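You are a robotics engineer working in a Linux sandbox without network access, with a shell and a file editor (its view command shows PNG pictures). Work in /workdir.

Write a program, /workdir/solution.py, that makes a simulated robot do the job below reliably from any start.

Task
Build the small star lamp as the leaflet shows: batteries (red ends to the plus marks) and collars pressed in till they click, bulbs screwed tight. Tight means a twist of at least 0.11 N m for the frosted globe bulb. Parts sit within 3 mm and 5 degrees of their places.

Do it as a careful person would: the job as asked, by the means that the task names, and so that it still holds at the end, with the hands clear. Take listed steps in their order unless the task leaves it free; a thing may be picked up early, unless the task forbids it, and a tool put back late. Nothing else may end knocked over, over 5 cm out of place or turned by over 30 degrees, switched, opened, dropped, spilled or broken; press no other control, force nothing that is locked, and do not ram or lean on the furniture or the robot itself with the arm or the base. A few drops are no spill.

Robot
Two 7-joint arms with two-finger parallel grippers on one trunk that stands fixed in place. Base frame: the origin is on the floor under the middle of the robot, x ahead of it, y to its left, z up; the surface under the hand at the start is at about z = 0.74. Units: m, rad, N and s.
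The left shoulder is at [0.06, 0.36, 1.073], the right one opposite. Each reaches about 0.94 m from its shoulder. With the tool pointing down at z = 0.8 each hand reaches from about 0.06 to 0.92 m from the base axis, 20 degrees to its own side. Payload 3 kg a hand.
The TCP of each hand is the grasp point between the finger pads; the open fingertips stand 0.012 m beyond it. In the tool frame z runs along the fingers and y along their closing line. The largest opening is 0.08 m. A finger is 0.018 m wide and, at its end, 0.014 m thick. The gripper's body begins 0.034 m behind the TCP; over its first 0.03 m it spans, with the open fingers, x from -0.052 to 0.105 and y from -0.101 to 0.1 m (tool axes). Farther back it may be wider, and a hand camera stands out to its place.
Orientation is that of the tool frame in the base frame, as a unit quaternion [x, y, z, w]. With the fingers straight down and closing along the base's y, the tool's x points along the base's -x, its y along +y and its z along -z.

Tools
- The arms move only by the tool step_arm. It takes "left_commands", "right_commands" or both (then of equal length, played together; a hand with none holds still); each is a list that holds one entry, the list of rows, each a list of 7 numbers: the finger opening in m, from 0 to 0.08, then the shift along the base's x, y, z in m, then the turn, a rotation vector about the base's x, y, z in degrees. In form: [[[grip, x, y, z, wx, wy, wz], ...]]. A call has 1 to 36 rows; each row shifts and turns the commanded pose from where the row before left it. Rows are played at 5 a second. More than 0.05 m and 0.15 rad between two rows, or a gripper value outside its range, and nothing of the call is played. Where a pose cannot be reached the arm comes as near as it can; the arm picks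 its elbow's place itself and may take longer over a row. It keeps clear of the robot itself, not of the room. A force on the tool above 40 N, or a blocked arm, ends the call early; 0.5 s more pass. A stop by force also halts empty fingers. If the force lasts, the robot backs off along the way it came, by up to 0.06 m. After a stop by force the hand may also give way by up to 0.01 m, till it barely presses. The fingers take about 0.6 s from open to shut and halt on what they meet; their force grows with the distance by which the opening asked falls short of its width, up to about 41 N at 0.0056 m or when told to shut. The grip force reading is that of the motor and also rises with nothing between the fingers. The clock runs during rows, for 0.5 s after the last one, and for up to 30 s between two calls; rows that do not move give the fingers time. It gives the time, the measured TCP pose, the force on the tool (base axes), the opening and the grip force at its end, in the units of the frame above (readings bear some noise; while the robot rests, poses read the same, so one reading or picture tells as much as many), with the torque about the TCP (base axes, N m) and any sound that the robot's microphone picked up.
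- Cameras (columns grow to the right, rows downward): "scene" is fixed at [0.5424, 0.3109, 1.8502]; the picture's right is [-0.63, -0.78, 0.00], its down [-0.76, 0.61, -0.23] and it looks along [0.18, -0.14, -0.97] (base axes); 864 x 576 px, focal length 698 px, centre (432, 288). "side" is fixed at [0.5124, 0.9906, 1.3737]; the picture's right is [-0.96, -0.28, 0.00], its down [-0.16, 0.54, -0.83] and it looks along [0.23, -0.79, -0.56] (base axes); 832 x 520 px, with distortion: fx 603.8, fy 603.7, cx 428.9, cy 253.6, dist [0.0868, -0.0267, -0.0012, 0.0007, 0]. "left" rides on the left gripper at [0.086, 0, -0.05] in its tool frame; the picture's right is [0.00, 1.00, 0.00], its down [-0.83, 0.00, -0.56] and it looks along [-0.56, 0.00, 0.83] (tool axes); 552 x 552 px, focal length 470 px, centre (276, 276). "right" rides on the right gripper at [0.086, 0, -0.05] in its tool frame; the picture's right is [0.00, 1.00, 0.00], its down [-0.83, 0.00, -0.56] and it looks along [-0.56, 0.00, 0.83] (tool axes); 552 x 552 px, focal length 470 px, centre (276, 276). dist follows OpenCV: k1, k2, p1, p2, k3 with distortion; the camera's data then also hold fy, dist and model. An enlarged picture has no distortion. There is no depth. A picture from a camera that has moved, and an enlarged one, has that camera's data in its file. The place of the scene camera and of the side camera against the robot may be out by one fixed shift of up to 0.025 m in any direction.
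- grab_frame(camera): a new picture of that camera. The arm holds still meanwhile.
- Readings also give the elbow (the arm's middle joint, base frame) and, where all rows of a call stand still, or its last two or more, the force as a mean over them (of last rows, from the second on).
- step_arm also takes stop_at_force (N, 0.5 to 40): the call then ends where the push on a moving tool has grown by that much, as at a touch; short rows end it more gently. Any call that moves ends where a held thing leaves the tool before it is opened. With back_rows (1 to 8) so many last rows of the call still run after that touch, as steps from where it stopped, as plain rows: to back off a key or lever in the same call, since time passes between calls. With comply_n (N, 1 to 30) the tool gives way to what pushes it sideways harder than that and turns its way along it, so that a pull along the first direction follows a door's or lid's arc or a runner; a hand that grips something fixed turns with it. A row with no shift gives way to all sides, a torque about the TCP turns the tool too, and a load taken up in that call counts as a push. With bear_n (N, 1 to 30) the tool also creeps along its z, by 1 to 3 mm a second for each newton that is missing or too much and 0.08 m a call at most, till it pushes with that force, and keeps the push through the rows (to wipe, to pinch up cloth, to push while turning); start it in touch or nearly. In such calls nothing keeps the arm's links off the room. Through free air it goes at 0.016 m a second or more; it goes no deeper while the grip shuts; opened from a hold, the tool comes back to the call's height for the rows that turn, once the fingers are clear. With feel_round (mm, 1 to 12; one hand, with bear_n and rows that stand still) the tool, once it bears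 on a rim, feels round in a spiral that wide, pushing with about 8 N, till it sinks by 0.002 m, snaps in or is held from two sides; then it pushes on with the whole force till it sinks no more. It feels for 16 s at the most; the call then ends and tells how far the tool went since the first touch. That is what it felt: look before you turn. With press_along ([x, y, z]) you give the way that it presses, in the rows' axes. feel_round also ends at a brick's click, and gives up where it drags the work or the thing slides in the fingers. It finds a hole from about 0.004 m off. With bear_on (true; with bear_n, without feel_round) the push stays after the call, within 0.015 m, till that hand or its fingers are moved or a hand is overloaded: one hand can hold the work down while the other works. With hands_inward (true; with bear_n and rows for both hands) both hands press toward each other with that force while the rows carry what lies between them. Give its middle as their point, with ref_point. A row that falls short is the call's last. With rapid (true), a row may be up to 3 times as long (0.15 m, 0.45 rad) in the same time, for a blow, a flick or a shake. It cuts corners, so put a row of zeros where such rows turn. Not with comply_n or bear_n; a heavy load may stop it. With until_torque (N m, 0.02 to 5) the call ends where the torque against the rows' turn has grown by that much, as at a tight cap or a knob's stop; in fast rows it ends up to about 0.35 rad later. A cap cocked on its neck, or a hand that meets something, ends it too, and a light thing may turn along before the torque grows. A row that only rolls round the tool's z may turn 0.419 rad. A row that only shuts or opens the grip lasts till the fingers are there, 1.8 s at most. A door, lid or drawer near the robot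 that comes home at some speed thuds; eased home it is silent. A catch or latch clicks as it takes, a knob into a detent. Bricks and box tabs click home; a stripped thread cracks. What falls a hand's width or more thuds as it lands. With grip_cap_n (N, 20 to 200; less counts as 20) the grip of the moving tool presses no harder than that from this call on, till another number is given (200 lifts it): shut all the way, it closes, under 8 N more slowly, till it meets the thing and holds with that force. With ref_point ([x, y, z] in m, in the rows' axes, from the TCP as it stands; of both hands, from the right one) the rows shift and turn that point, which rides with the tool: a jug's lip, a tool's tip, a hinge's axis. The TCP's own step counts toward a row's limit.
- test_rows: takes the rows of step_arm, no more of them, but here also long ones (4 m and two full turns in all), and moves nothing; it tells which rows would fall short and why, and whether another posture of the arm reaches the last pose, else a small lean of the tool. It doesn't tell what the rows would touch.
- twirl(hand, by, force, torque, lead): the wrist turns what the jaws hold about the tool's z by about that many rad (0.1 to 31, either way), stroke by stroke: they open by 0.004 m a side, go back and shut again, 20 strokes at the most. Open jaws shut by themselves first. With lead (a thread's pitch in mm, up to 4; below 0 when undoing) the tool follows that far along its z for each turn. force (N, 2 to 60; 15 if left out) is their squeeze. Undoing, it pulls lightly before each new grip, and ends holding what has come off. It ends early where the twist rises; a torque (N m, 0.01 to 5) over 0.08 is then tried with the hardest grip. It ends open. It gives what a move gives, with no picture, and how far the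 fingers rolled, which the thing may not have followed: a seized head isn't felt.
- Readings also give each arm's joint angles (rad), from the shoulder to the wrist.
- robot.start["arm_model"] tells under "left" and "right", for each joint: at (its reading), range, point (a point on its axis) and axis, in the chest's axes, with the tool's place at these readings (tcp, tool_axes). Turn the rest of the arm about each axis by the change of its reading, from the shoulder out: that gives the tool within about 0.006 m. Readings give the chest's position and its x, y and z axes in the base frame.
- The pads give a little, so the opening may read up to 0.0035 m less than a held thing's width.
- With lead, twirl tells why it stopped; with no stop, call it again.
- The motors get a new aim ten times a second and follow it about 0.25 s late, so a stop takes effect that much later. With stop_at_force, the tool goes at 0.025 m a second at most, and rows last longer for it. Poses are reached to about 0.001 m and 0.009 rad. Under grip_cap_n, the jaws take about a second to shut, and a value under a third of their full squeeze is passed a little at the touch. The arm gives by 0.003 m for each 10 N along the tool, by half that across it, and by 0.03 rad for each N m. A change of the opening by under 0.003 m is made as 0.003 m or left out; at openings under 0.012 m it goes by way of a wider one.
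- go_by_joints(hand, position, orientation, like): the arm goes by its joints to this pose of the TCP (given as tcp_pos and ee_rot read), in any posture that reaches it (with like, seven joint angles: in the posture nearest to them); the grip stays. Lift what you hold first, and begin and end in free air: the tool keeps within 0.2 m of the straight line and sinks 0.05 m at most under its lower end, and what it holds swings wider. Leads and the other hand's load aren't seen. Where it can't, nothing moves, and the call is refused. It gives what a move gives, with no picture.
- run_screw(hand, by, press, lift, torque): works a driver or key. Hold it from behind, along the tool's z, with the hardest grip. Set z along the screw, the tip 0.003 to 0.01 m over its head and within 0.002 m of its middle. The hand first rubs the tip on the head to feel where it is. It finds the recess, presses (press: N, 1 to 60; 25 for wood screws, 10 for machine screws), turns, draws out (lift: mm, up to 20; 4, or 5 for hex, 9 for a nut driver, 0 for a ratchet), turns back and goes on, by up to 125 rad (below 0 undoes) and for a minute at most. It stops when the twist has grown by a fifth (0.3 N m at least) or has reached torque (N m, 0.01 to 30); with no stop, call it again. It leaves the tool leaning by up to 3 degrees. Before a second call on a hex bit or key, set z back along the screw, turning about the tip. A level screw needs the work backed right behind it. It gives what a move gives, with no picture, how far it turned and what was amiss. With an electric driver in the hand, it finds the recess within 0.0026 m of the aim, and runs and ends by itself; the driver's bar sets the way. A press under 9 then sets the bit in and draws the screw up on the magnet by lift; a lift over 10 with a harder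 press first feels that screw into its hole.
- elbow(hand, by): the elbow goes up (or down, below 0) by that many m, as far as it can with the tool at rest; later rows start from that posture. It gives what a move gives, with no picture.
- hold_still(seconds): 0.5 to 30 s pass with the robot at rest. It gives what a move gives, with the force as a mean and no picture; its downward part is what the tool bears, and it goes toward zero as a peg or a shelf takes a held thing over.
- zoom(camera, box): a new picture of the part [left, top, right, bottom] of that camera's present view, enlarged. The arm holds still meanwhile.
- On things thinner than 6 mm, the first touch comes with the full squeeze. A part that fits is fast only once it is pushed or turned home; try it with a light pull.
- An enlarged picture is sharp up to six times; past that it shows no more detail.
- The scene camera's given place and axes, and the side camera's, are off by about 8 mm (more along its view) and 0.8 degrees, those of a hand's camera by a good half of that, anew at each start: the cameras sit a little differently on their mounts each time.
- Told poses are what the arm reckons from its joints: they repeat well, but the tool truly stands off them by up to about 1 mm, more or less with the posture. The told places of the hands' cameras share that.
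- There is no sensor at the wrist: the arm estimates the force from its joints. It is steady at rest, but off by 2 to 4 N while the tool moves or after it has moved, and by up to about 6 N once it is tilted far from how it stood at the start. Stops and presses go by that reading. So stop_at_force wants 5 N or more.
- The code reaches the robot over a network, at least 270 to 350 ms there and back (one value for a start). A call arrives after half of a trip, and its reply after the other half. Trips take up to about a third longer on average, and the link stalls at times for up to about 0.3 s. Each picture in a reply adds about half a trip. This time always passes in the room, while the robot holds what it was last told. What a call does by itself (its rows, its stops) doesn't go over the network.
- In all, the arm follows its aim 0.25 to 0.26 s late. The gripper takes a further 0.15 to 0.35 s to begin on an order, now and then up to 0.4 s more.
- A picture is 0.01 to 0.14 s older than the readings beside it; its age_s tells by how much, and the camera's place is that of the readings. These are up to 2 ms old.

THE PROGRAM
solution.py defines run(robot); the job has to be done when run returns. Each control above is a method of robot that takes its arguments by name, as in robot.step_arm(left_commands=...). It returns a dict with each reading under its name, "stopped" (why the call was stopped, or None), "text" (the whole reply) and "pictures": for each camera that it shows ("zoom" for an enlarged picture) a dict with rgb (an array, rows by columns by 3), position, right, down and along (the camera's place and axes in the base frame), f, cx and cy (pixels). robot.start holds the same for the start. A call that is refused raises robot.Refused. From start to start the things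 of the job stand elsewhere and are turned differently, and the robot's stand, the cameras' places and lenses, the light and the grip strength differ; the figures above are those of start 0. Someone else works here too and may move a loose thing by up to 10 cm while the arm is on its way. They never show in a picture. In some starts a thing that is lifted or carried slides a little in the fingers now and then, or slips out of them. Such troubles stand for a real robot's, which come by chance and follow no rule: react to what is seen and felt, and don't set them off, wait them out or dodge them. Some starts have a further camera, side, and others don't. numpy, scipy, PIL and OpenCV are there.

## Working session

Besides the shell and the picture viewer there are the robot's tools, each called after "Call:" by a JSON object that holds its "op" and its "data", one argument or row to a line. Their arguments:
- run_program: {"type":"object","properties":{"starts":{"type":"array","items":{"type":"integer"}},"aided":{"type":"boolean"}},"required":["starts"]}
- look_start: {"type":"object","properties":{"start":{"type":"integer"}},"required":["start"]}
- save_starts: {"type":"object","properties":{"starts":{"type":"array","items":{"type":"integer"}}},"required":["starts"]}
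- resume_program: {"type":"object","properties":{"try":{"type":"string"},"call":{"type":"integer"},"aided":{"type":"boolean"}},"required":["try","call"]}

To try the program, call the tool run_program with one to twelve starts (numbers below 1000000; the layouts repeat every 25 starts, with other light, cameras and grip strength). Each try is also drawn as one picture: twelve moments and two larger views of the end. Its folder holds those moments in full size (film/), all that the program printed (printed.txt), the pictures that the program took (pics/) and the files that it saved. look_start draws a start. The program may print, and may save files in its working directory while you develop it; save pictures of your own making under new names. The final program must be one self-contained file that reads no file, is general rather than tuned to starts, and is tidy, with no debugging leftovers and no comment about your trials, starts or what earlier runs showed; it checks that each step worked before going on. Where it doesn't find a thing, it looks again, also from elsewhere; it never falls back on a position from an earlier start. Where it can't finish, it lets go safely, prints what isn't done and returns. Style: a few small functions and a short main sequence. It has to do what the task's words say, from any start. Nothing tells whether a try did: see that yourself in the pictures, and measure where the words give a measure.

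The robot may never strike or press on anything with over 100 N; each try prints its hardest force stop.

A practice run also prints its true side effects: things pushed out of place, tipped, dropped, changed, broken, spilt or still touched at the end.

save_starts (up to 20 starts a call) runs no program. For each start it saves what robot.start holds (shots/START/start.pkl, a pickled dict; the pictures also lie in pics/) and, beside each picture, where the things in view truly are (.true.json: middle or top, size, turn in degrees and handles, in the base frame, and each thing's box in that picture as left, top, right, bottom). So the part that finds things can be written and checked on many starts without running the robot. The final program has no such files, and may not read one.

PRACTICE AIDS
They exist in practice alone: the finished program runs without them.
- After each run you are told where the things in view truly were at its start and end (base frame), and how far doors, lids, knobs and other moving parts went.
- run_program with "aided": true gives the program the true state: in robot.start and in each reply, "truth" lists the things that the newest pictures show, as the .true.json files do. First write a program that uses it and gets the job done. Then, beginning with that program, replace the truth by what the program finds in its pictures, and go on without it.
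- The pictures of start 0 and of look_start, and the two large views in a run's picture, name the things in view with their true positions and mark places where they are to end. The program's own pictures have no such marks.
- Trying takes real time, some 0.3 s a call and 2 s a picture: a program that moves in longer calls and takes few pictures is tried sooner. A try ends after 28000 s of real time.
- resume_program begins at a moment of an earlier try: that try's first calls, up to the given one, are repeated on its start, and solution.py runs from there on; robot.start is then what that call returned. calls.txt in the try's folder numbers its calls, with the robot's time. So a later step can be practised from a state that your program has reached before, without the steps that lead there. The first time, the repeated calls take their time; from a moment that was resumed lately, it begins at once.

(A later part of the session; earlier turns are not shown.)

Call:
{"op": "run_program", "data": {
  "starts": [0,2,3,5,7,8,10,12],
  "aided": true
}}

```text
start 0: the program ran to its end; ended at 83 s after 42 calls; force stops 1, the hardest at 44 N; side effects: none; picture: runs/032_start0/film.png
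truly, at the start (base frame, m): black star pan middle [0.774, 0.147, 0.762], turned -96.0 degrees; copper star face middle [0.763, 0.485, 0.753], turned -68.0 degrees; blue battery middle [0.598, -0.039, 0.753], turned -92.0 degrees; blue battery middle [0.639, -0.041, 0.753], turned -91.0 degrees; brass collar middle [0.708, -0.045, 0.747], turned -114.0 degrees; brass collar middle [0.727, -0.098, 0.747], turned -84.0 degrees; brass collar middle [0.711, -0.206, 0.747], turned -89.0 degrees; brass collar middle [0.628, -0.132, 0.747], turned -114.0 degrees; brass collar middle [0.76, -0.269, 0.747], turned -68.0 degrees; frosted globe bulb middle [0.876, -0.069, 0.773], turned -89.0 degrees; frosted globe bulb middle [0.877, -0.137, 0.773], turned -89.0 degrees; frosted globe bulb middle [0.878, -0.205, 0.773], turned -89.0 degrees; frosted globe bulb middle [0.812, -0.104, 0.773], turned -89.0 degrees; frosted globe bulb middle [0.813, -0.172, 0.773], turned -89.0 degrees; gingerbread fence middle [0.699, -0.397, 0.77], turned -90.0 degrees; flat-topped fir biscuit middle [0.749, -0.402, 0.785], turned -90.0 degrees
truly, at the end (base frame, m): black star pan middle [0.774, 0.147, 0.762], turned -96.0 degrees; copper star face middle [0.763, 0.485, 0.753], turned -68.0 degrees; blue battery middle [0.598, -0.039, 0.753], turned -92.0 degrees; blue battery middle [0.724, 0.057, 0.747], turned 87.0 degrees; brass collar middle [0.708, -0.045, 0.747], turned -114.0 degrees; brass collar middle [0.727, -0.098, 0.747], turned -84.0 degrees; brass collar middle [0.711, -0.206, 0.747], turned -89.0 degrees; brass collar middle [0.628, -0.132, 0.747], turned -114.0 degrees; brass collar middle [0.76, -0.269, 0.747], turned -68.0 degrees; frosted globe bulb middle [0.876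, -0.069, 0.773], turned -89.0 degrees; frosted globe bulb middle [0.877, -0.137, 0.773], turned -89.0 degrees; frosted globe bulb middle [0.878, -0.205, 0.773], turned -89.0 degrees; frosted globe bulb middle [0.812, -0.104, 0.773], turned -89.0 degrees; frosted globe bulb middle [0.813, -0.172, 0.773], turned -89.0 degrees; gingerbread fence middle [0.699, -0.397, 0.77], turned -90.0 degrees; leaflet middle [1.086, 0.079, 0.873], turned -103.0 degrees

start 2: the program ran to its end; ended at 93 s after 47 calls; force stops 0; side effects: none; picture: runs/032_start2/film.png
truly, at the start (base frame, m): black star pan middle [0.711, 0.135, 0.762], turned -81.0 degrees; copper star face middle [0.784, 0.467, 0.753], turned -94.0 degrees; blue battery middle [0.613, -0.071, 0.753], turned -94.0 degrees; blue battery middle [0.654, -0.074, 0.753], turned -94.0 degrees; brass collar middle [0.716, -0.046, 0.747], turned -86.0 degrees; brass collar middle [0.746, -0.114, 0.747], turned -128.0 degrees; brass collar middle [0.704, -0.233, 0.747], turned -102.0 degrees; brass collar middle [0.597, -0.157, 0.747], turned -108.0 degrees; brass collar middle [0.726, -0.172, 0.747], turned -110.0 degrees; frosted globe bulb middle [0.892, -0.109, 0.773], turned -85.0 degrees; frosted globe bulb middle [0.897, -0.177, 0.773], turned -85.0 degrees; frosted globe bulb middle [0.903, -0.245, 0.773], turned -85.0 degrees; frosted globe bulb middle [0.831, -0.148, 0.773], turned -85.0 degrees; frosted globe bulb middle [0.836, -0.216, 0.773], turned -85.0 degrees; gingerbread fence middle [0.699, -0.397, 0.77], turned -90.0 degrees; battery rest middle [0.634, -0.072, 0.744], turned -94.0 degrees
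truly, at the end (base frame, m): black star pan middle [0.711, 0.135, 0.762], turned -81.0 degrees; copper star face middle [0.784, 0.467, 0.753], turned -94.0 degrees; blue battery middle [0.71, -0.008, 0.747], turned 130.0 degrees; blue battery middle [0.711, 0.14, 0.76], turned -133.0 degrees; brass collar middle [0.716, -0.046, 0.747], turned -86.0 degrees; brass collar middle [0.746, -0.114, 0.747], turned -128.0 degrees; brass collar middle [0.704, -0.233, 0.747], turned -102.0 degrees; brass collar middle [0.597, -0.157, 0.747], turned -108.0 degrees; brass collar middle [0.726, -0.172, 0.747], turned -110.0 degrees; frosted globe bulb middle [0.892, -0.109, 0.773], turned -85.0 degrees; frosted globe bulb middle [0.897, -0.177, 0.773], turned -85.0 degrees; frosted globe bulb middle [0.903, -0.245, 0.773], turned -85.0 degrees; frosted globe bulb middle [0.831, -0.148, 0.773], turned -85.0 degrees; frosted globe bulb middle [0.836, -0.216, 0.773], turned -85.0 degrees; gingerbread fence middle [0.699, -0.397, 0.77], turned -90.0 degrees; battery rest middle [0.634, -0.072, 0.744], turned -94.0 degrees

start 3: the program ran to its end; ended at 108 s after 57 calls; force stops 0; side effects: none; picture: runs/032_start3/film.png
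truly, at the start (base frame, m): black star pan middle [0.751, 0.132, 0.762], turned -91.0 degrees; copper star face middle [0.697, 0.434, 0.753], turned -90.0 degrees; blue battery middle [0.634, -0.071, 0.753], turned -82.0 degrees; blue battery middle [0.675, -0.065, 0.753], turned -82.0 degrees; brass collar middle [0.727, -0.038, 0.747], turned -80.0 degrees; brass collar middle [0.717, -0.136, 0.747], turned -89.0 degrees; brass collar middle [0.721, -0.207, 0.747], turned -97.0 degrees; brass collar middle [0.645, -0.137, 0.747], turned -78.0 degrees; brass collar middle [0.631, -0.198, 0.747], turned -93.0 degrees; frosted globe bulb middle [0.862, -0.074, 0.773], turned -91.0 degrees; frosted globe bulb middle [0.861, -0.142, 0.773], turned -91.0 degrees; frosted globe bulb middle [0.86, -0.21, 0.773], turned -91.0 degrees; frosted globe bulb middle [0.798, -0.107, 0.773], turned -91.0 degrees; frosted globe bulb middle [0.797, -0.175, 0.773], turned -91.0 degrees; gingerbread fence middle [0.699, -0.397, 0.77], turned -90.0 degrees; flat-topped fir biscuit middle [0.749, -0.402, 0.785], turned -90.0 degrees
truly, at the end (base frame, m): black star pan middle [0.751, 0.132, 0.762], turned -91.0 degrees; copper star face middle [0.697, 0.434, 0.753], turned -90.0 degrees; blue battery middle [0.706, 0.161, 0.752], turned 74.0 degrees; blue battery middle [0.775, 0.121, 0.752], turned -79.0 degrees; brass collar middle [0.727, -0.038, 0.747], turned -80.0 degrees; brass collar middle [0.717, -0.136, 0.747], turned -89.0 degrees; brass collar middle [0.721, -0.207, 0.747], turned -97.0 degrees; brass collar middle [0.645, -0.137, 0.747], turned -78.0 degrees; brass collar middle [0.631, -0.198, 0.747], turned -93.0 degrees; frosted globe bulb middle [0.862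, -0.074, 0.773], turned -91.0 degrees; frosted globe bulb middle [0.861, -0.142, 0.773], turned -91.0 degrees; frosted globe bulb middle [0.86, -0.21, 0.773], turned -91.0 degrees; frosted globe bulb middle [0.798, -0.107, 0.773], turned -91.0 degrees; frosted globe bulb middle [0.797, -0.175, 0.773], turned -91.0 degrees; gingerbread fence middle [0.699, -0.397, 0.77], turned -90.0 degrees; battery rest middle [0.654, -0.068, 0.744], turned -82.0 degrees

start 5: the program ran to its end; ended at 95 s after 50 calls; force stops 0; side effects: none; picture: runs/032_start5/film.png
truly, at the start (base frame, m): black star pan middle [0.747, 0.162, 0.762], turned -90.0 degrees; copper star face middle [0.757, 0.477, 0.753], turned -88.0 degrees; blue battery middle [0.617, -0.033, 0.753], turned -94.0 degrees; blue battery middle [0.658, -0.035, 0.753], turned -93.0 degrees; brass collar middle [0.743, -0.028, 0.747], turned -75.0 degrees; brass collar middle [0.708, -0.129, 0.747], turned -86.0 degrees; brass collar middle [0.745, -0.18, 0.747], turned -87.0 degrees; brass collar middle [0.638, -0.122, 0.747], turned -55.0 degrees; brass collar middle [0.733, -0.25, 0.747], turned -59.0 degrees; frosted globe bulb middle [0.875, -0.068, 0.773], turned -72.0 degrees; frosted globe bulb middle [0.895, -0.133, 0.773], turned -72.0 degrees; frosted globe bulb middle [0.916, -0.198, 0.773], turned -72.0 degrees; frosted globe bulb middle [0.824, -0.12, 0.773], turned -72.0 degrees; frosted globe bulb middle [0.845, -0.185, 0.773], turned -72.0 degrees; gingerbread fence middle [0.699, -0.397, 0.77], turned -90.0 degrees; flat-topped fir biscuit middle [0.749, -0.402, 0.785], turned -90.0 degrees
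truly, at the end (base frame, m): black star pan middle [0.638, 0.089, 0.762], turned -90.0 degrees; copper star face middle [0.757, 0.477, 0.753], turned -88.0 degrees; blue battery middle [0.557, -0.064, 0.753], turned -125.0 degrees; blue battery middle [0.64, 0.089, 0.761], turned -93.0 degrees; brass collar middle [0.743, -0.028, 0.747], turned -75.0 degrees; brass collar middle [0.708, -0.129, 0.747], turned -86.0 degrees; brass collar middle [0.745, -0.18, 0.747], turned -87.0 degrees; brass collar middle [0.638, -0.122, 0.747], turned -55.0 degrees; brass collar middle [0.733, -0.25, 0.747], turned -59.0 degrees; frosted globe bulb middle [0.875, -0.068, 0.773], turned -72.0 degrees; frosted globe bulb middle [0.895, -0.133, 0.773], turned -72.0 degrees; frosted globe bulb middle [0.916, -0.198, 0.773], turned -72.0 degrees; frosted globe bulb middle [0.824, -0.12, 0.773], turned -72.0 degrees; frosted globe bulb middle [0.845, -0.185, 0.773], turned -72.0 degrees; leaflet middle [1.015, 0.221, 0.873], turned -93.0 degrees; gingerbread fence middle [0.699, -0.397, 0.77], turned -90.0 degrees

start 7: the program ran to its end; ended at 91 s after 47 calls; force stops 0; side effects: none; picture: runs/032_start7/film.png
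truly, at the start (base frame, m): black star pan middle [0.734, 0.158, 0.762], turned -86.0 degrees; copper star face middle [0.782, 0.459, 0.753], turned -96.0 degrees; blue battery middle [0.59, -0.063, 0.753], turned -76.0 degrees; blue battery middle [0.63, -0.052, 0.753], turned -75.0 degrees; brass collar middle [0.688, -0.039, 0.747], turned -85.0 degrees; brass collar middle [0.718, -0.135, 0.747], turned -97.0 degrees; brass collar middle [0.706, -0.247, 0.747], turned -85.0 degrees; brass collar middle [0.626, -0.135, 0.747], turned -68.0 degrees; brass collar middle [0.634, -0.245, 0.747], turned -65.0 degrees; frosted globe bulb middle [0.865, -0.089, 0.773], turned -88.0 degrees; frosted globe bulb middle [0.868, -0.157, 0.773], turned -88.0 degrees; frosted globe bulb middle [0.871, -0.225, 0.773], turned -88.0 degrees; frosted globe bulb middle [0.803, -0.126, 0.773], turned -88.0 degrees; frosted globe bulb middle [0.805, -0.194, 0.773], turned -88.0 degrees; battery rest middle [0.61, -0.057, 0.744], turned -76.0 degrees; gingerbread fence middle [0.699, -0.397, 0.77], turned -90.0 degrees
truly, at the end (base frame, m): black star pan middle [0.734, 0.158, 0.762], turned -86.0 degrees; copper star face middle [0.782, 0.459, 0.753], turned -96.0 degrees; blue battery middle [0.684, 0.03, 0.747], turned 106.0 degrees; blue battery middle [0.707, 0.145, 0.761], turned -130.0 degrees; brass collar middle [0.688, -0.039, 0.747], turned -85.0 degrees; brass collar middle [0.718, -0.135, 0.747], turned -97.0 degrees; brass collar middle [0.706, -0.247, 0.747], turned -85.0 degrees; brass collar middle [0.626, -0.135, 0.747], turned -68.0 degrees; brass collar middle [0.634, -0.245, 0.747], turned -65.0 degrees; frosted globe bulb middle [0.865, -0.089, 0.773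], turned -88.0 degrees; frosted globe bulb middle [0.868, -0.157, 0.773], turned -88.0 degrees; frosted globe bulb middle [0.871, -0.225, 0.773], turned -88.0 degrees; frosted globe bulb middle [0.803, -0.126, 0.773], turned -88.0 degrees; frosted globe bulb middle [0.805, -0.194, 0.773], turned -88.0 degrees; gingerbread fence middle [0.699, -0.397, 0.77], turned -90.0 degrees; flat-topped fir biscuit middle [0.749, -0.402, 0.785], turned -90.0 degrees

start 8: the program ran to its end; ended at 91 s after 47 calls; force stops 0; side effects: none; picture: runs/032_start8/film.png
truly, at the start (base frame, m): black star pan middle [0.72, 0.132, 0.762], turned -89.0 degrees; copper star face middle [0.764, 0.486, 0.753], turned -120.0 degrees; blue battery middle [0.623, -0.058, 0.753], turned -92.0 degrees; blue battery middle [0.664, -0.059, 0.753], turned -91.0 degrees; brass collar middle [0.724, -0.08, 0.747], turned -80.0 degrees; brass collar middle [0.744, -0.141, 0.747], turned -87.0 degrees; brass collar middle [0.758, -0.225, 0.747], turned -88.0 degrees; brass collar middle [0.64, -0.15, 0.747], turned -118.0 degrees; brass collar middle [0.696, -0.248, 0.747], turned -102.0 degrees; frosted globe bulb middle [0.884, -0.097, 0.773], turned -81.0 degrees; frosted globe bulb middle [0.894, -0.164, 0.773], turned -81.0 degrees; frosted globe bulb middle [0.904, -0.232, 0.773], turned -81.0 degrees; frosted globe bulb middle [0.825, -0.14, 0.773], turned -81.0 degrees; frosted globe bulb middle [0.835, -0.207, 0.773], turned -81.0 degrees; gingerbread fence middle [0.699, -0.397, 0.77], turned -90.0 degrees; flat-topped fir biscuit middle [0.749, -0.402, 0.785], turned -90.0 degrees
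truly, at the end (base frame, m): black star pan middle [0.72, 0.132, 0.762], turned -89.0 degrees; copper star face middle [0.764, 0.486, 0.753], turned -120.0 degrees; blue battery middle [0.65, 0.013, 0.747], turned -90.0 degrees; blue battery middle [0.753, 0.137, 0.752], turned -112.0 degrees; brass collar middle [0.724, -0.08, 0.747], turned -80.0 degrees; brass collar middle [0.744, -0.141, 0.747], turned -87.0 degrees; brass collar middle [0.758, -0.225, 0.747], turned -88.0 degrees; brass collar middle [0.64, -0.15, 0.747], turned -118.0 degrees; brass collar middle [0.696, -0.248, 0.747], turned -102.0 degrees; frosted globe bulb middle [0.884, -0.097, 0.773], turned -81.0 degrees; frosted globe bulb middle [0.894, -0.164, 0.773], turned -81.0 degrees; frosted globe bulb middle [0.904, -0.232, 0.773], turned -81.0 degrees; frosted globe bulb middle [0.825, -0.14, 0.773], turned -81.0 degrees; frosted globe bulb middle [0.835, -0.207, 0.773], turned -81.0 degrees; battery rest middle [0.642, -0.058, 0.744], turned -91.0 degrees; gingerbread fence middle [0.699, -0.397, 0.77], turned -90.0 degrees

start 10: the program ran to its end; ended at 108 s after 57 calls; force stops 0; side effects: none; picture: runs/032_start10/film.png
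truly, at the start (base frame, m): black star pan middle [0.724, 0.132, 0.762], turned -93.0 degrees; copper star face middle [0.774, 0.464, 0.753], turned -102.0 degrees; blue battery middle [0.605, -0.051, 0.753], turned -98.0 degrees; blue battery middle [0.646, -0.056, 0.753], turned -97.0 degrees; brass collar middle [0.706, -0.045, 0.747], turned -89.0 degrees; brass collar middle [0.721, -0.1, 0.747], turned -86.0 degrees; brass collar middle [0.725, -0.153, 0.747], turned -111.0 degrees; brass collar middle [0.611, -0.142, 0.747], turned -52.0 degrees; brass collar middle [0.707, -0.237, 0.747], turned -69.0 degrees; frosted globe bulb middle [0.863, -0.058, 0.773], turned -83.0 degrees; frosted globe bulb middle [0.872, -0.125, 0.773], turned -83.0 degrees; frosted globe bulb middle [0.88, -0.193, 0.773], turned -83.0 degrees; frosted globe bulb middle [0.804, -0.099, 0.773], turned -83.0 degrees; frosted globe bulb middle [0.812, -0.167, 0.773], turned -83.0 degrees; gingerbread fence middle [0.699, -0.397, 0.77], turned -90.0 degrees; flat-topped fir biscuit middle [0.749, -0.402, 0.785], turned -90.0 degrees
truly, at the end (base frame, m): black star pan middle [0.724, 0.132, 0.762], turned -93.0 degrees; copper star face middle [0.774, 0.464, 0.753], turned -102.0 degrees; blue battery middle [0.604, -0.051, 0.753], turned -97.0 degrees; blue battery middle [0.68, 0.009, 0.747], turned 86.0 degrees; brass collar middle [0.706, -0.045, 0.747], turned -89.0 degrees; brass collar middle [0.721, -0.1, 0.747], turned -86.0 degrees; brass collar middle [0.725, -0.153, 0.747], turned -111.0 degrees; brass collar middle [0.611, -0.142, 0.747], turned -52.0 degrees; brass collar middle [0.707, -0.237, 0.747], turned -69.0 degrees; frosted globe bulb middle [0.863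, -0.058, 0.773], turned -83.0 degrees; frosted globe bulb middle [0.872, -0.125, 0.773], turned -83.0 degrees; frosted globe bulb middle [0.88, -0.193, 0.773], turned -83.0 degrees; frosted globe bulb middle [0.804, -0.099, 0.773], turned -83.0 degrees; frosted globe bulb middle [0.812, -0.167, 0.773], turned -83.0 degrees; gingerbread fence middle [0.699, -0.397, 0.77], turned -90.0 degrees; battery rest middle [0.625, -0.053, 0.744], turned -97.0 degrees

start 12: the program ran to its end; ended at 92 s after 47 calls; force stops 0; side effects: none; picture: runs/032_start12/film.png
truly, at the start (base frame, m): black star pan middle [0.742, 0.131, 0.762], turned -85.0 degrees; copper star face middle [0.763, 0.455, 0.753], turned -70.0 degrees; blue battery middle [0.603, -0.057, 0.753], turned -97.0 degrees; blue battery middle [0.644, -0.062, 0.753], turned -97.0 degrees; brass collar middle [0.742, -0.052, 0.747], turned -69.0 degrees; brass collar middle [0.722, -0.131, 0.747], turned -92.0 degrees; brass collar middle [0.732, -0.217, 0.747], turned -70.0 degrees; brass collar middle [0.592, -0.132, 0.747], turned -62.0 degrees; brass collar middle [0.612, -0.242, 0.747], turned -105.0 degrees; frosted globe bulb middle [0.894, -0.116, 0.773], turned -100.0 degrees; frosted globe bulb middle [0.882, -0.183, 0.773], turned -100.0 degrees; frosted globe bulb middle [0.871, -0.25, 0.773], turned -100.0 degrees; frosted globe bulb middle [0.825, -0.139, 0.773], turned -100.0 degrees; frosted globe bulb middle [0.813, -0.206, 0.773], turned -100.0 degrees; gingerbread fence middle [0.699, -0.397, 0.77], turned -90.0 degrees; battery rest middle [0.623, -0.059, 0.744], turned -97.0 degrees
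truly, at the end (base frame, m): black star pan middle [0.742, 0.131, 0.762], turned -85.0 degrees; copper star face middle [0.763, 0.455, 0.753], turned -70.0 degrees; blue battery middle [0.602, -0.057, 0.753], turned -97.0 degrees; blue battery middle [0.696, 0.029, 0.747], turned 91.0 degrees; brass collar middle [0.742, -0.052, 0.747], turned -69.0 degrees; brass collar middle [0.722, -0.131, 0.747], turned -92.0 degrees; brass collar middle [0.732, -0.217, 0.747], turned -70.0 degrees; brass collar middle [0.592, -0.132, 0.747], turned -62.0 degrees; brass collar middle [0.612, -0.242, 0.747], turned -105.0 degrees; frosted globe bulb middle [0.894, -0.116, 0.773], turned -100.0 degrees; frosted globe bulb middle [0.882, -0.183, 0.773], turned -100.0 degrees; frosted globe bulb middle [0.871, -0.25, 0.773], turned -100.0 degrees; frosted globe bulb middle [0.825, -0.139, 0.773], turned -100.0 degrees; frosted globe bulb middle [0.813, -0.206, 0.773], turned -100.0 degrees; gingerbread fence middle [0.699, -0.397, 0.77], turned -90.0 degrees; battery rest middle [0.623, -0.059, 0.744], turned -97.0 degrees
```

```bash
cd /workdir; ls; ls src runs | head -80; wc -l src/*.py; cat src/build.sh src/resume.sh src/exp.sh
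```

```text
dev
pics
runs
shots
solution.py
src
src_v1
src_v2
src_v3
start0
view
runs:
003_start0
004_start0
005_start0
006_start0
007_start0
008_start0
009_start0
010_start0
011_start0
012_start0
013_start0
014_start0
015_start0
016_start0
017_start0
018_start0
019_start0
020_start0
021_start0
022_start0
023_start1
023_start2
023_start3
024_start3
025_start10
025_start11
025_start12
025_start13
025_start14
025_start15
025_start4
025_start5
025_start6
025_start7
025_start8
025_start9
026_start25
026_start26
026_start27
026_start28
026_start32
026_start41
026_start42
026_start43
026_start44
026_start45
026_start46
026_start47
027_start48
027_start49
027_start50
027_start51
027_start52
027_start53
027_start54
027_start55
027_start56
027_start61
027_start64
027_start71
028_start48
029_start48
030_start48
031_start48
032_start0
032_start10
032_start12
032_start2
032_start3
032_start5
032_start7
032_start8

src:
a_vision.py
b_hand.py
build.sh
c_job.py
exp.sh
  365 src/a_vision.py
  161 src/b_hand.py
  591 src/c_job.py
  105 src/z_hook.py
 1222 total
#!/bin/bash
# build.sh [dev [extra]] 
cd /workdir/src
if [ "$1" = dev ]; then cat a_vision.py b_hand.py c_job.py z_hook.py > ../solution.py; [ -n "$2" ] && echo "$2" >> ../solution.py; else cat a_vision.py b_hand.py c_job.py > ../solution.py; fi
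cd ..; python3 -m pyflakes solution.py 2>/dev/null; python3 -c "import solution"; wc -l solution.py
#!/bin/bash
# resume.sh run call [extra]
f=$(ls /workdir/runs/$1/state$(printf %04d $2).pkl)
/workdir/src/build.sh dev "import base64 as _b; _S['resume'] = _pk.loads(_b.b64decode('$(base64 -w0 $f)')); $3"
#!/bin/bash
# exp.sh run statecall viewnumber side file.py : state from the state file, hand from the saved view, then the experiment
cd /workdir
python3 - "$@" <<'P'
import sys,pickle,base64,subprocess
run,call,n,side,f=sys.argv[1:6]
st=pickle.load(open(f'/workdir/runs/{run}/state{int(call):04d}.pkl','rb'))
p=pickle.load(open(f'/workdir/runs/{run}/v{int(n):03d}.pkl','rb'))
st[side].update(pose=p['pose'],aim=p['pose'],bias=p['bias'],opening=p['opening'],grip=0.0 if p['load'] else p['opening']); st['job']['lamp']=p['lamp']; st['calls']=p['call']; st['n']=int(n)
st['load']=p['load']
extra=f"import base64 as _b; _S['resume'] = _pk.loads(_b.b64decode('{base64.b64encode(pickle.dumps(st)).decode()}'))\n"
extra+=f'''
def _run(robot):
    job = Job(robot); _S['job'] = job; hand = job.{side}; ld = _S['resume'].pop('load')
    _S['k'] = _S['resume']['k']
    if ld: hand.load = Load([k for k in HOLDS if k.name == ld[0]][0], ld[1], hand.pose)
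    experiment(job, hand)
'''+open(f).read()
subprocess.run(['/workdir/src/build.sh','dev',extra]); print('resume at call',p['call'])
P
```

```bash
cd /workdir; cat src/a_vision.py
```

```text
"""Builds the small star lamp: batteries, face, collars and bulbs, in the leaflet's order."""
from collections import namedtuple
from copy import copy
from dataclasses import dataclass

import cv2
import numpy as np
from scipy.ndimage import map_coordinates
from scipy.optimize import least_squares
from scipy.spatial.transform import Rotation

MM = 0.001
DEG = np.pi / 180
TABLE = 0.74
UP = np.array([0.0, 0.0, 1.0])
FIFTHS = np.arange(5) * 72 * DEG


# ---------------------------------------------------------------- poses, as 4 x 4 matrices

def frame(position=(0, 0, 0), turn=(0, 0, 0)):
    pose = np.eye(4)
    pose[:3, :3] = Rotation.from_rotvec(turn).as_matrix()
    pose[:3, 3] = position
    return pose


def apply(pose, points):
    return np.asarray(points) @ pose[:3, :3].T + pose[:3, 3]


def shifted(pose, shift):
    return frame(shift) @ pose


def yaw_of(pose):
    return np.arctan2(pose[1, 0], pose[0, 0])


def turn_of(matrix):
    return Rotation.from_matrix(matrix[:3, :3]).as_rotvec()


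def weighed(pose, length, angle):
    """How far the pose is from none, in these units."""
    return np.r_[pose[:3, 3] / length, turn_of(pose) / angle]


def level(angles):
    """Horizontal unit vectors at these angles."""
    return np.stack([np.cos(angles), np.sin(angles), np.zeros_like(angles)], -1)


def apart(a, b):
    """Horizontal distance between two points."""
    return np.hypot(a[0] - b[0], a[1] - b[1])


def wrapped(angle, period=2 * np.pi):
    return (angle + period / 2) % period - period / 2


# ---------------------------------------------------------------- pictures

class View:
    """A hand camera's picture, white-balanced, with the camera's corrected pose."""

    def __init__(self, picture, mount, gains):
        axes = np.array([picture[key] for key in ("right", "down", "along")]).T
        self.told = frame(picture["position"], turn_of(axes))
        self.camera = self.told @ mount
        self.focal, self.centre = picture["f"], np.array([picture["cx"], picture["cy"]]) - 0.5
        r, g, b = cv2.split(cv2.GaussianBlur(np.float32(picture["rgb"] * gains), (0, 0), 0.8) + 4)
        self.red, self.yellow, self.light = np.log(r / g), np.log(g / b), g / 128
        self.brassy = (g - b) / np.maximum(g - 34, 25) + 0.6 * np.clip((g - 200) / 50, 0, 1)
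        self.shades = (self.red, self.yellow, self.brassy, b / 128, (r - b) / 128)
        self.clear = np.ones(g.shape, bool)

    def project(self, points, camera=None):
        camera = self.camera if camera is None else camera
        seen = (points - camera[:3, 3]) @ camera[:3, :3]
        return seen[..., :2] / np.maximum(seen[..., 2:], MM) * self.focal + self.centre

    def hide_below(self, points):
        """Rules out the picture's rows from these points down, where the fingers and their load are."""
        self.clear[max(0, int(np.min(self.project(points)[..., 1])) - 6):] = False

    def hide(self, kind, pose):
        """Rules out what the held part covers."""
        if kind is FACE:
            self.clear &= cv2.dilate(np.uint8(is_copper(self)), np.ones((7, 7))) == 0
        else:
            self.hide_below(apply(pose, [[-25 * MM, 0, -7 * MM] if kind is BATTERY else [-17 * MM, 0, -9 * MM],
                                         [0, 0, -40 * MM * (kind is BULB)]]))

    def whole(self):
        view = copy(self)
        view.clear = np.ones_like(self.clear)
        return view

    def without(self, centres, radius):
        """The view less what balls of that radius cover."""
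        view, clear = copy(self), np.uint8(self.clear)
        for centre in centres:
            rim = self.project(centre + radius * BALL)
            cv2.fillConvexPoly(clear, cv2.convexHull(np.int32(np.clip(rim, -5000, 5000))), 0)
        view.clear = clear > 0
        return view

    def sample(self, image, pixels):
        return map_coordinates(np.float32(image), [pixels[..., 1], pixels[..., 0]], order=1)

    def plan(self, mask, height):
        """The mask laid on the table's grid at that height: 1 in it, -1 off it, 0 where unseen."""
        pixels = np.float32(self.project(GRID + height * UP))
        return cv2.remap(np.float32((2.0 * mask - 1) * self.clear), pixels, None, cv2.INTER_LINEAR)


def white_balance(picture):
    """Channel gains that give the wooden table its usual colour."""
    view = View(picture, np.eye(4), np.ones(3))
    wood = (abs(view.red - 0.23) < 0.17) & (abs(view.yellow - 0.5) < 0.17)
    return np.exp([0.23 - np.median(view.red[wood]), 0, np.median(view.yellow[wood]) - 0.5])


BALL = np.vstack([np.cos(rise) * level(np.arange(0, 360, 20) * DEG) + np.sin(rise) * UP for rise in np.arange(-80, 90, 20) * DEG])
CELL = 2.5 * MM
GRID = np.stack(np.meshgrid(np.arange(0.45, 1.0, CELL), np.arange(-0.5, 0.75, CELL), [0.0], indexing="ij"), -1)[:, :, 0]


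def is_brass(view):
    rims = cv2.morphologyEx(np.uint8(view.brassy > 0.68), cv2.MORPH_OPEN, np.ones((2, 2)))
    outlines = cv2.findContours(rims, cv2.RETR_EXTERNAL, cv2.CHAIN_APPROX_SIMPLE)[0]
    return cv2.drawContours(rims, [cv2.convexHull(outline) for outline in outlines], -1, 1, -1) > 0


def is_copper(view):
    return view.red > 0.4


def is_lamp(view):
    return is_copper(view) | (view.yellow < 0.27)


def is_white(view):
    return (abs(view.yellow) < 0.25) & (view.light > 0.7)


def is_blue(view):
    return (view.yellow < -0.15) & (view.red < -0.1)


def is_red(view):
    return (view.red > 0.55) & (view.yellow < 0.3)


# ---------------------------------------------------------------- shapes
# A shape gives the edges seen from an eye, one row for each sample: point, outward direction,
# tangent, and the blend of View.shades that drops on crossing the edge outward.

REDDER, YELLOWER, BRASSIER, WHITER, COOLER = np.diag([1.0, 1.0, 1.0, 1.0, -1.0])

SOCKET_SPREAD, SOCKET_TOP = 74.2 * MM, 45 * MM
SOCKETS = SOCKET_SPREAD * level(FIFTHS)
SLOTS = np.array([[14.5, 0, 16], [-14.5, 0, 16]]) * MM
PLUS_MARKS = np.array([[14.5, -36.2, 6], [-14.5, -36.2, 6]]) * MM
PAN_STAR, PAN_WALL = (142 * MM, 70 * MM), 35 * MM
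FACE_STAR, FACE_SEAT = (133 * MM, 65.7 * MM), 27 * MM
GLOBE, CELL_RADIUS = 17.5 * MM, 7.1 * MM


def edges(points, outward, tangents, blend):
    return np.hstack([points, outward, tangents, np.tile(blend, (len(points), 1))])


def moved(rows, pose):
    turn = pose[:3, :3].T
    return np.hstack([apply(pose, rows[:, :3]), rows[:, 3:6] @ turn, rows[:, 6:9] @ turn, rows[:, 9:]])


def circle(radius, height, blend, count=36):
    outward = level(np.arange(count) * 2 * np.pi / count)
    return edges(radius * outward + height * UP, outward, np.cross(UP, outward), blend)


def star_corners(tip, notch):
    return level(np.arange(10) * 36 * DEG) * np.tile([tip, notch], 5)[:, None]


def star(size, blend, count=16):
    corners = star_corners(*size)
    sides = np.roll(corners, -1, 0) - corners
    points = (corners[:, None] + np.linspace(0.08, 0.92, count)[:, None] * sides[:, None]).reshape(-1, 3)
    tangents = np.repeat(sides / np.linalg.norm(sides[0]), count, 0)
    return edges(points, np.cross(tangents, UP), tangents, blend)


def facing(rows, eye):
    return ((eye - rows[:, :3]) * rows[:, 3:6]).sum(1) > 0


def prism(outline, bottom, top, eye):
    """The outline's silhouette when drawn up from bottom to top and seen from above."""
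    rows = outline.copy()
    rows[:, 2] = np.where(facing(outline, eye), bottom, top)
    return rows


def flanks(radius, heights, eye, blend):
    """The two straight sides of an upright cylinder."""
    spread = np.arccos(min(1.0, radius / np.hypot(*eye[:2])))
    outward = np.repeat(level(np.arctan2(eye[1], eye[0]) + np.array([-spread, spread])), len(heights), 0)
    return edges(radius * outward + np.tile(heights, 2)[:, None] * UP, outward, np.tile(UP, (len(outward), 1)), blend)


def socket_shape(eye):
    return np.vstack([circle(10.65 * MM, 44.7 * MM, WHITER), circle(7.27 * MM, 44.6 * MM, -WHITER)])


def lamp_shape(eye):
    return np.vstack([prism(star(PAN_STAR, COOLER), 0.6 * MM, PAN_WALL, eye)]
                     + [moved(socket_shape(eye - place), frame(place)) for place in SOCKETS])


def hole(radius, blend, count):
    rows = circle(radius, 0, blend, count)
    rows[:, 3:6] *= -1
    return rows


def face_shape(eye):
    holes = [moved(hole(11.7 * MM, REDDER, 24), frame(place)) for place in SOCKETS]
    return prism(np.vstack([star(FACE_STAR, REDDER, 32)] + holes), 0, 3 * MM, eye)


def collar_shape(eye):
    bottom, top = -7 * MM, 5.8 * MM
    bore = prism(hole(11 * MM, BRASSIER, 40), bottom, top, eye)
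    other_end = bore[:, :2] + (eye[:2] - bore[:, :2]) * (bottom + top - 2 * bore[:, 2:3]) / (eye[2] - bore[:, 2:3])
    return np.vstack([prism(circle(15.4 * MM, 0, BRASSIER, 60), bottom, top, eye), bore[np.hypot(*other_end.T) < 10.5 * MM]])


def globe_shape(eye):
    distance = np.linalg.norm(eye)
    axis = np.cross(UP, eye)
    toward = frame(turn=axis / np.linalg.norm(axis) * np.arccos(eye[2] / distance))
    ring = circle(GLOBE * np.sqrt(1 - (GLOBE / distance) ** 2), GLOBE ** 2 / distance, 0.5 * WHITER - YELLOWER, 72)
    return moved(ring, toward)


def battery_shape(eye):
    """The battery lies along x, its red end ahead."""
    laid = frame(turn=(0, -90 * DEG, 0))
    eye = apply(laid.T, eye)
    end, seam = circle(CELL_RADIUS, 24.5 * MM, COOLER), circle(CELL_RADIUS, -11.4 * MM, COOLER)
    end, seam = end[facing(end, eye) != (eye[2] > 25 * MM)], seam[facing(seam, eye)]
    seam[:, 3:6] = -UP
    return moved(np.vstack([end, seam, flanks(CELL_RADIUS, np.linspace(-8, 22, 16) * MM, eye, COOLER),
                            flanks(CELL_RADIUS, np.linspace(-22, -13, 5) * MM, eye, REDDER)]), laid)


def box(left, right, half):
    return np.array([[left, -half], [right, -half], [right, half], [left, half]]) * MM


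@dataclass(eq=False)
class Kind:
    """How a kind of thing is told: its edges, and its coloured patches as they show between two heights."""
    name: str
    shape: object
    rests: tuple
    heights: tuple
    patches: list
    yaws: object = (0,)


STAR_YAWS = np.arange(0, 72, 4) * DEG
LAMP = Kind("pan", lamp_shape, (0,), (0, PAN_WALL), [(is_lamp, star_corners(*PAN_STAR))], STAR_YAWS)
FACE = Kind("face", face_shape, (0,), (0, 3 * MM), [(is_copper, star_corners(*FACE_STAR))], STAR_YAWS)
COLLAR = Kind("collar", collar_shape, (7 * MM,), (-7 * MM, 7 * MM), [(is_brass, circle(15.5 * MM, 0, WHITER))])
BULB = Kind("bulb", globe_shape, (43.8 * MM,), (-4 * MM, 4 * MM), [(is_white, circle(GLOBE, 0, WHITER))])
BATTERY = Kind("battery", battery_shape, (13 * MM, CELL_RADIUS), (-2 * MM, 2 * MM),
               [(is_blue, box(-25, 11, 7)), (is_red, box(11, 25, 7))], np.arange(0, 360, 12) * DEG)


# ---------------------------------------------------------------- finding and measuring things

def stencil(outline, yaw):
    """A filter that answers 1 to a patch of this outline: a band inside it less a band outside."""
    size = 2 * int(np.linalg.norm(outline[:, :2], axis=1).max() / CELL) + 13
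    corners = outline[:, :2] @ frame(turn=yaw * UP)[:2, :2].T / CELL + size / 2
    fine = cv2.fillPoly(np.zeros((4 * size,) * 2, np.float32), [np.int32(4 * corners[:, ::-1])], 1)
    patch = cv2.resize(fine, (size, size), interpolation=cv2.INTER_AREA)
    bands = cv2.GaussianBlur(patch, (0, 0), 1.2) - cv2.GaussianBlur(patch, (0, 0), 2.5)
    return bands / (bands * (2 * patch - 1)).sum()


def spot(view, kind, height, least=0.45):
    """Rough poses of the things of a kind that the view shows at that height, best first."""
    plans = [np.minimum(*[view.plan(mask(view), height + z) for z in kind.heights]) for mask, _ in kind.patches]
    scores = np.array([np.mean([cv2.filter2D(plan, -1, stencil(outline, yaw), borderType=cv2.BORDER_CONSTANT)
                                for plan, (_, outline) in zip(plans, kind.patches)], 0) for yaw in kind.yaws])
    best, poses = scores.max(0), []
    while best.max() > least and len(poses) < 12:
        cell = np.unravel_index(best.argmax(), best.shape)
        poses.append(frame(GRID[cell] + height * UP, kind.yaws[scores[:, cell[0], cell[1]].argmax()] * UP))
        best[np.linalg.norm(GRID - GRID[cell], axis=2) < 0.02] = 0
    return poses


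def trace(view, shape, pose, reach):
    """Looks for each visible edge sample up to reach pixels to either side of where it is expected."""
    rows = shape(apply(np.linalg.inv(pose), view.camera[:3, 3]))
    pixels, outward, ahead = [view.project(apply(pose, rows[:, :3] + 1e-4 * way))
                              for way in (0, rows[:, 3:6], rows[:, 6:9])]
    normals = (ahead - pixels)[:, ::-1] * [1, -1]
    normals *= (np.sign((normals * (outward - pixels)).sum(1)) / (np.linalg.norm(normals, axis=1) + 1e-9))[:, None]
    offsets = np.arange(-reach - 1, reach + 1.1, 0.5)
    line = pixels[:, None] + offsets[:, None] * normals[:, None]
    visible = view.sample(view.clear, line[:, [len(offsets) // 2 - 5, len(offsets) // 2 + 5]]).min(1) > 0.99
    rows, line, pixels, normals = rows[visible], line[visible], pixels[visible], normals[visible]
    profile = sum(view.sample(shade, line) * rows[:, [9 + k]] for k, shade in enumerate(view.shades))
    drop = (profile[:, :-2] - profile[:, 2:]) * (view.sample(view.clear, line) > 0.99)[:, 2:]
    peak = 1 + (drop * (1 - 0.5 * (offsets[1:-1] / reach) ** 2))[:, 1:-1].argmax(1)
    before, top, after = [drop[np.arange(len(drop)), peak + k] for k in (-1, 0, 1)]
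    offset = offsets[peak + 1] + 0.25 * np.clip((before - after) / np.minimum(before - 2 * top + after, -1e-6), -2, 2)
    weights = np.clip((top - 0.015) / 0.03, 0, 1)
    return rows[:, :3], pixels + offset[:, None] * normals, normals * weights[:, None]


def misses(view, traced, pose, camera=None):
    points, found, normals = traced
    return ((view.project(apply(pose, points), camera) - found) * normals).sum(1)


def refine(view, shape, pose, give, doubt=7 * MM):
    """Fits the pose to edges up to doubt away; give is the play in its six freedoms (mm, degrees).

    Returns the pose and the share of the visible edges that bear it out."""
    scale = np.array(give) * np.repeat([MM, DEG], 3)
    step = np.zeros(6)

    def stepped(step):
        return pose @ frame(*np.split(step * scale, 2))

    def costs(step, traced, tolerance):
        errors = misses(view, traced, stepped(step))
        return np.r_[np.sign(errors) * tolerance * np.sqrt(np.log1p((errors / tolerance) ** 2)), step]

    widest = max(6, doubt * view.focal / np.linalg.norm(pose[:3, 3] - view.camera[:3, 3]))
    for reach in np.geomspace(widest, 2, 5).round():
        traced = trace(view, shape, stepped(step), reach)
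        if len(traced[0]) < 15:
            return pose, 0.0
        step = least_squares(costs, step, args=(traced, reach / 3), max_nfev=12).x
    sharp = np.linalg.norm(traced[2], axis=1) > 0.5
    return stepped(step), np.mean(sharp & (abs(misses(view, traced, stepped(step))) < 1.2))


def measure(view, kind, guess):
    """Fits the pose of a thing that lies level, at whichever of its resting heights suits the view best."""
    give = (10, 10, 5 * (kind in (LAMP, FACE)), 0, 0, 8 * (len(kind.yaws) > 1))
    ray = guess[:3, 3] - view.camera[:3, 3]
    fits = [refine(view, kind.shape, shifted(guess, ray / ray[2] * (rest - kind.rests[0])), give) for rest in kind.rests]
    return max(fits, key=lambda fit: fit[1] - 0.1 * (fit is not fits[0]))
```

```bash
cd /workdir; cat src/b_hand.py
```

```text
# ---------------------------------------------------------------- the hands

class Setback(Exception):
    """A step did not work out and may be tried again."""


DOWN = frame(turn=(0, np.pi, 0))
CAMERA = frame((0.086, 0, -0.05), (0, -34.2 * DEG, 0)) @ frame(turn=90 * DEG * UP)
SIGHT = apply(CAMERA, [0, -0.12, 1]) - CAMERA[:3, 3]
ARM_LENGTH = 0.697


def stance(position, heading, lean):
    """A tool pose: pointing down, turned to the heading, then tipped by the rotation vector lean."""
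    return frame(position, lean) @ frame(turn=heading * UP) @ DOWN


def backed(pose, distance):
    return pose @ frame(-distance * UP)


class Hand:
    """One arm. Its pose is where it was last measured, its aim where it has been told to be."""

    def __init__(self, robot, side):
        self.robot, self.side = robot, side
        self.sign = 1 if side == "left" else -1
        self.shoulder = np.array([0.06, 0.36 * self.sign, 1.073])
        self.heading = (-45 if side == "left" else 180) * DEG
        self.gains, self.mount = white_balance(robot.start["pictures"][side]), np.eye(4)
        self.grip, self.clicks, self.load, self.bias = 0.08, 0, None, np.zeros(3)
        self.read(robot.start)
        self.aim = self.pose

    def read(self, reply):
        turn = Rotation.from_quat(reply[self.side + "_ee_rot"]).as_rotvec()
        self.pose = frame(reply[self.side + "_tcp_pos"] + self.bias, turn)
        self.opening = reply[self.side + "_opening"]
        self.torque = reply[self.side + "_torque"][2]
        self.clicks += "snap" in (reply.get("heard") or "")

    def look(self):
        """Takes a picture, and brings the hand's readings into line with its camera's place."""
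        view = View(self.robot.grab_frame(camera=self.side)["pictures"][self.side], self.mount, self.gains)
        self.aim = view.told @ np.linalg.inv(CAMERA)
        self.bias = self.bias + (self.aim - self.pose)[:3, 3]
        self.pose = self.aim
        view.hide_below(apply(self.pose, [0.011, 0, 0.014]))
        return view

    def play(self, rows, **options):
        """Plays rows of shift and turn (rad) at the present grip; tells whether they were stopped."""
        for first in range(0, len(rows), 36):
            batch = [[self.grip, *map(float, row[:3]), *map(float, np.degrees(row[3:]))] for row in rows[first:first + 36]]
            try:
                reply = self.robot.step_arm(**{self.side + "_commands": [batch]}, **options)
            except self.robot.Refused as refusal:
                raise Setback(f"the {self.side} hand refused a move: {refusal}") from refusal
            self.read(reply)
            if self.load and self.opening < HOLDS[self.load.kind].width - 4 * MM:
                self.aim = self.pose
                raise Setback(f"the {self.load.kind.name} slipped out of the fingers")
            if reply["stopped"]:
                self.aim = self.pose
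                return True
        for row in rows:
            self.aim = frame(self.aim[:3, 3] + row[:3], turn_of(frame(turn=row[3:]) @ self.aim))
        return False

    def jaws(self, opening):
        self.grip = opening
        self.play([np.zeros(6)])

    def bearing(self, point):
        return np.arctan2(point[1] - self.shoulder[1], point[0] - self.shoulder[0])

    def parts_of(self, pose):
        """Position, heading and lean of a pose, the heading taken within the wrist's range."""
        axis = np.cross(-UP, pose[:3, 2])
        lean = axis / np.sinc(np.arccos(np.clip(-pose[2, 2], -1, 1)) / np.pi)
        middle = self.bearing(pose[:3, 3]) - self.sign * 45 * DEG
        return np.r_[pose[:3, 3], middle + wrapped(yaw_of(frame(turn=-lean) @ pose @ DOWN) - middle), lean]

    def move(self, *targets, pace=0.04, **options):
        """Goes through the poses in straight lines, pace metres a row at most."""
        path = [self.aim]
        for target in targets:
            start, change = self.parts_of(path[-1]), self.parts_of(target) - self.parts_of(path[-1])
            turning = np.linalg.norm(change[4:]) * 1.2 + abs(change[3])
            count = int(max(np.linalg.norm(change[:3]) / pace, turning / 0.14)) + 1
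            path += [stance(at[:3], at[3], at[4:]) for at in start + np.outer(np.arange(1, count + 1) / count, change)]
        return self.play([np.r_[b[:3, 3] - a[:3, 3], turn_of(b[:3, :3] @ a[:3, :3].T)]
                          for a, b in zip(path, path[1:])], **options)

    def reach(self, *targets):
        """Moves through free air, and makes sure that the hand has arrived."""
        for _ in range(3):
            if self.move(*targets):
                raise Setback(f"the {self.side} hand was stopped on its way")
            targets = targets[-1:]
            if abs(weighed(np.linalg.inv(self.pose) @ targets[0], 3 * MM, DEG)).max() < 1:
                return
            self.aim = self.pose
        raise Setback(f"the {self.side} hand can't reach {targets[0][:3, 3].round(3)}")

    def route(self, target, height=TABLE + 0.115):
        """The way to the pose over a height that clears the work."""
        return [shifted(pose, (height - pose[2, 3]) * UP) for pose in (self.aim, target) if pose[2, 3] < height] + [target]

    def travel(self, *goal):
        self.reach(*self.route(*goal))

    def feel(self, *targets, force=12):
        """Goes slowly through the poses till it meets that force; tells whether it did."""
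        return self.move(*targets, pace=4 * MM, stop_at_force=force)

    def feel_round(self):
        """Bears on a rim with what it holds, and circles till that sinks in."""
        self.play([np.zeros(6)] * 3, bear_n=8, feel_round=4, press_along=[0, 0, -1])
        self.aim = self.pose

    def press(self, force, depth=0.035):
        """Presses down, drawing in a little, since the arm gives way outward under load."""
        way = -UP - 0.2 * level(self.bearing(self.aim[:3, 3]))
        return self.feel(shifted(self.aim, depth * way), force=force)

    def rise(self, height):
        self.move(shifted(self.pose, height * UP), pace=0.02)

    def can_reach(self, pose):
        arm = apply(pose, -0.207 * UP) - self.shoulder
        across = arm - (arm @ pose[:3, 2]) * pose[:3, 2]
        return np.linalg.norm(arm - 0.088 * across / np.linalg.norm(across)) < ARM_LENGTH

    def aimed(self, position, heading, pitch=0.0):
        """The pose at that heading from the arm's bearing; a pitch tips the fingers to the camera's side."""
        return frame(position, (self.bearing(position) + heading) * UP) @ DOWN @ frame(turn=(0, pitch, 0))

    def leaning(self, position, heading, lean):
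        """The pose at that heading from the arm's bearing, leaning away from the shoulder."""
        bearing = self.bearing(position)
        return stance(position, bearing + heading, -lean * level(bearing + 90 * DEG))

    def look_at(self, point, distance, heading=None, least_lean=0):
        """Aims the camera at the point from that far off and takes a picture."""
        heading = self.heading if heading is None else heading
        for lean in np.arange(20 if heading == 180 * DEG else least_lean, 41, 2) * DEG:
            pose = self.leaning(point, heading, lean) @ frame(-distance * SIGHT - CAMERA[:3, 3])
            if self.can_reach(pose):
                break
        if self.move(*self.route(pose)):
            raise Setback(f"the {self.side} hand was stopped on its way")
        return self.look()

    def park(self):
        place = np.array([0.52, 0.47 if self.side == "left" else -0.3, TABLE + 0.25])
        if np.linalg.norm(self.pose[:3, 3] - place) > 0.02:
            heading = self.parts_of(self.pose)[3] - self.bearing(self.pose[:3, 3])
            self.move(*self.route(self.leaning(place, heading, 0)))
```

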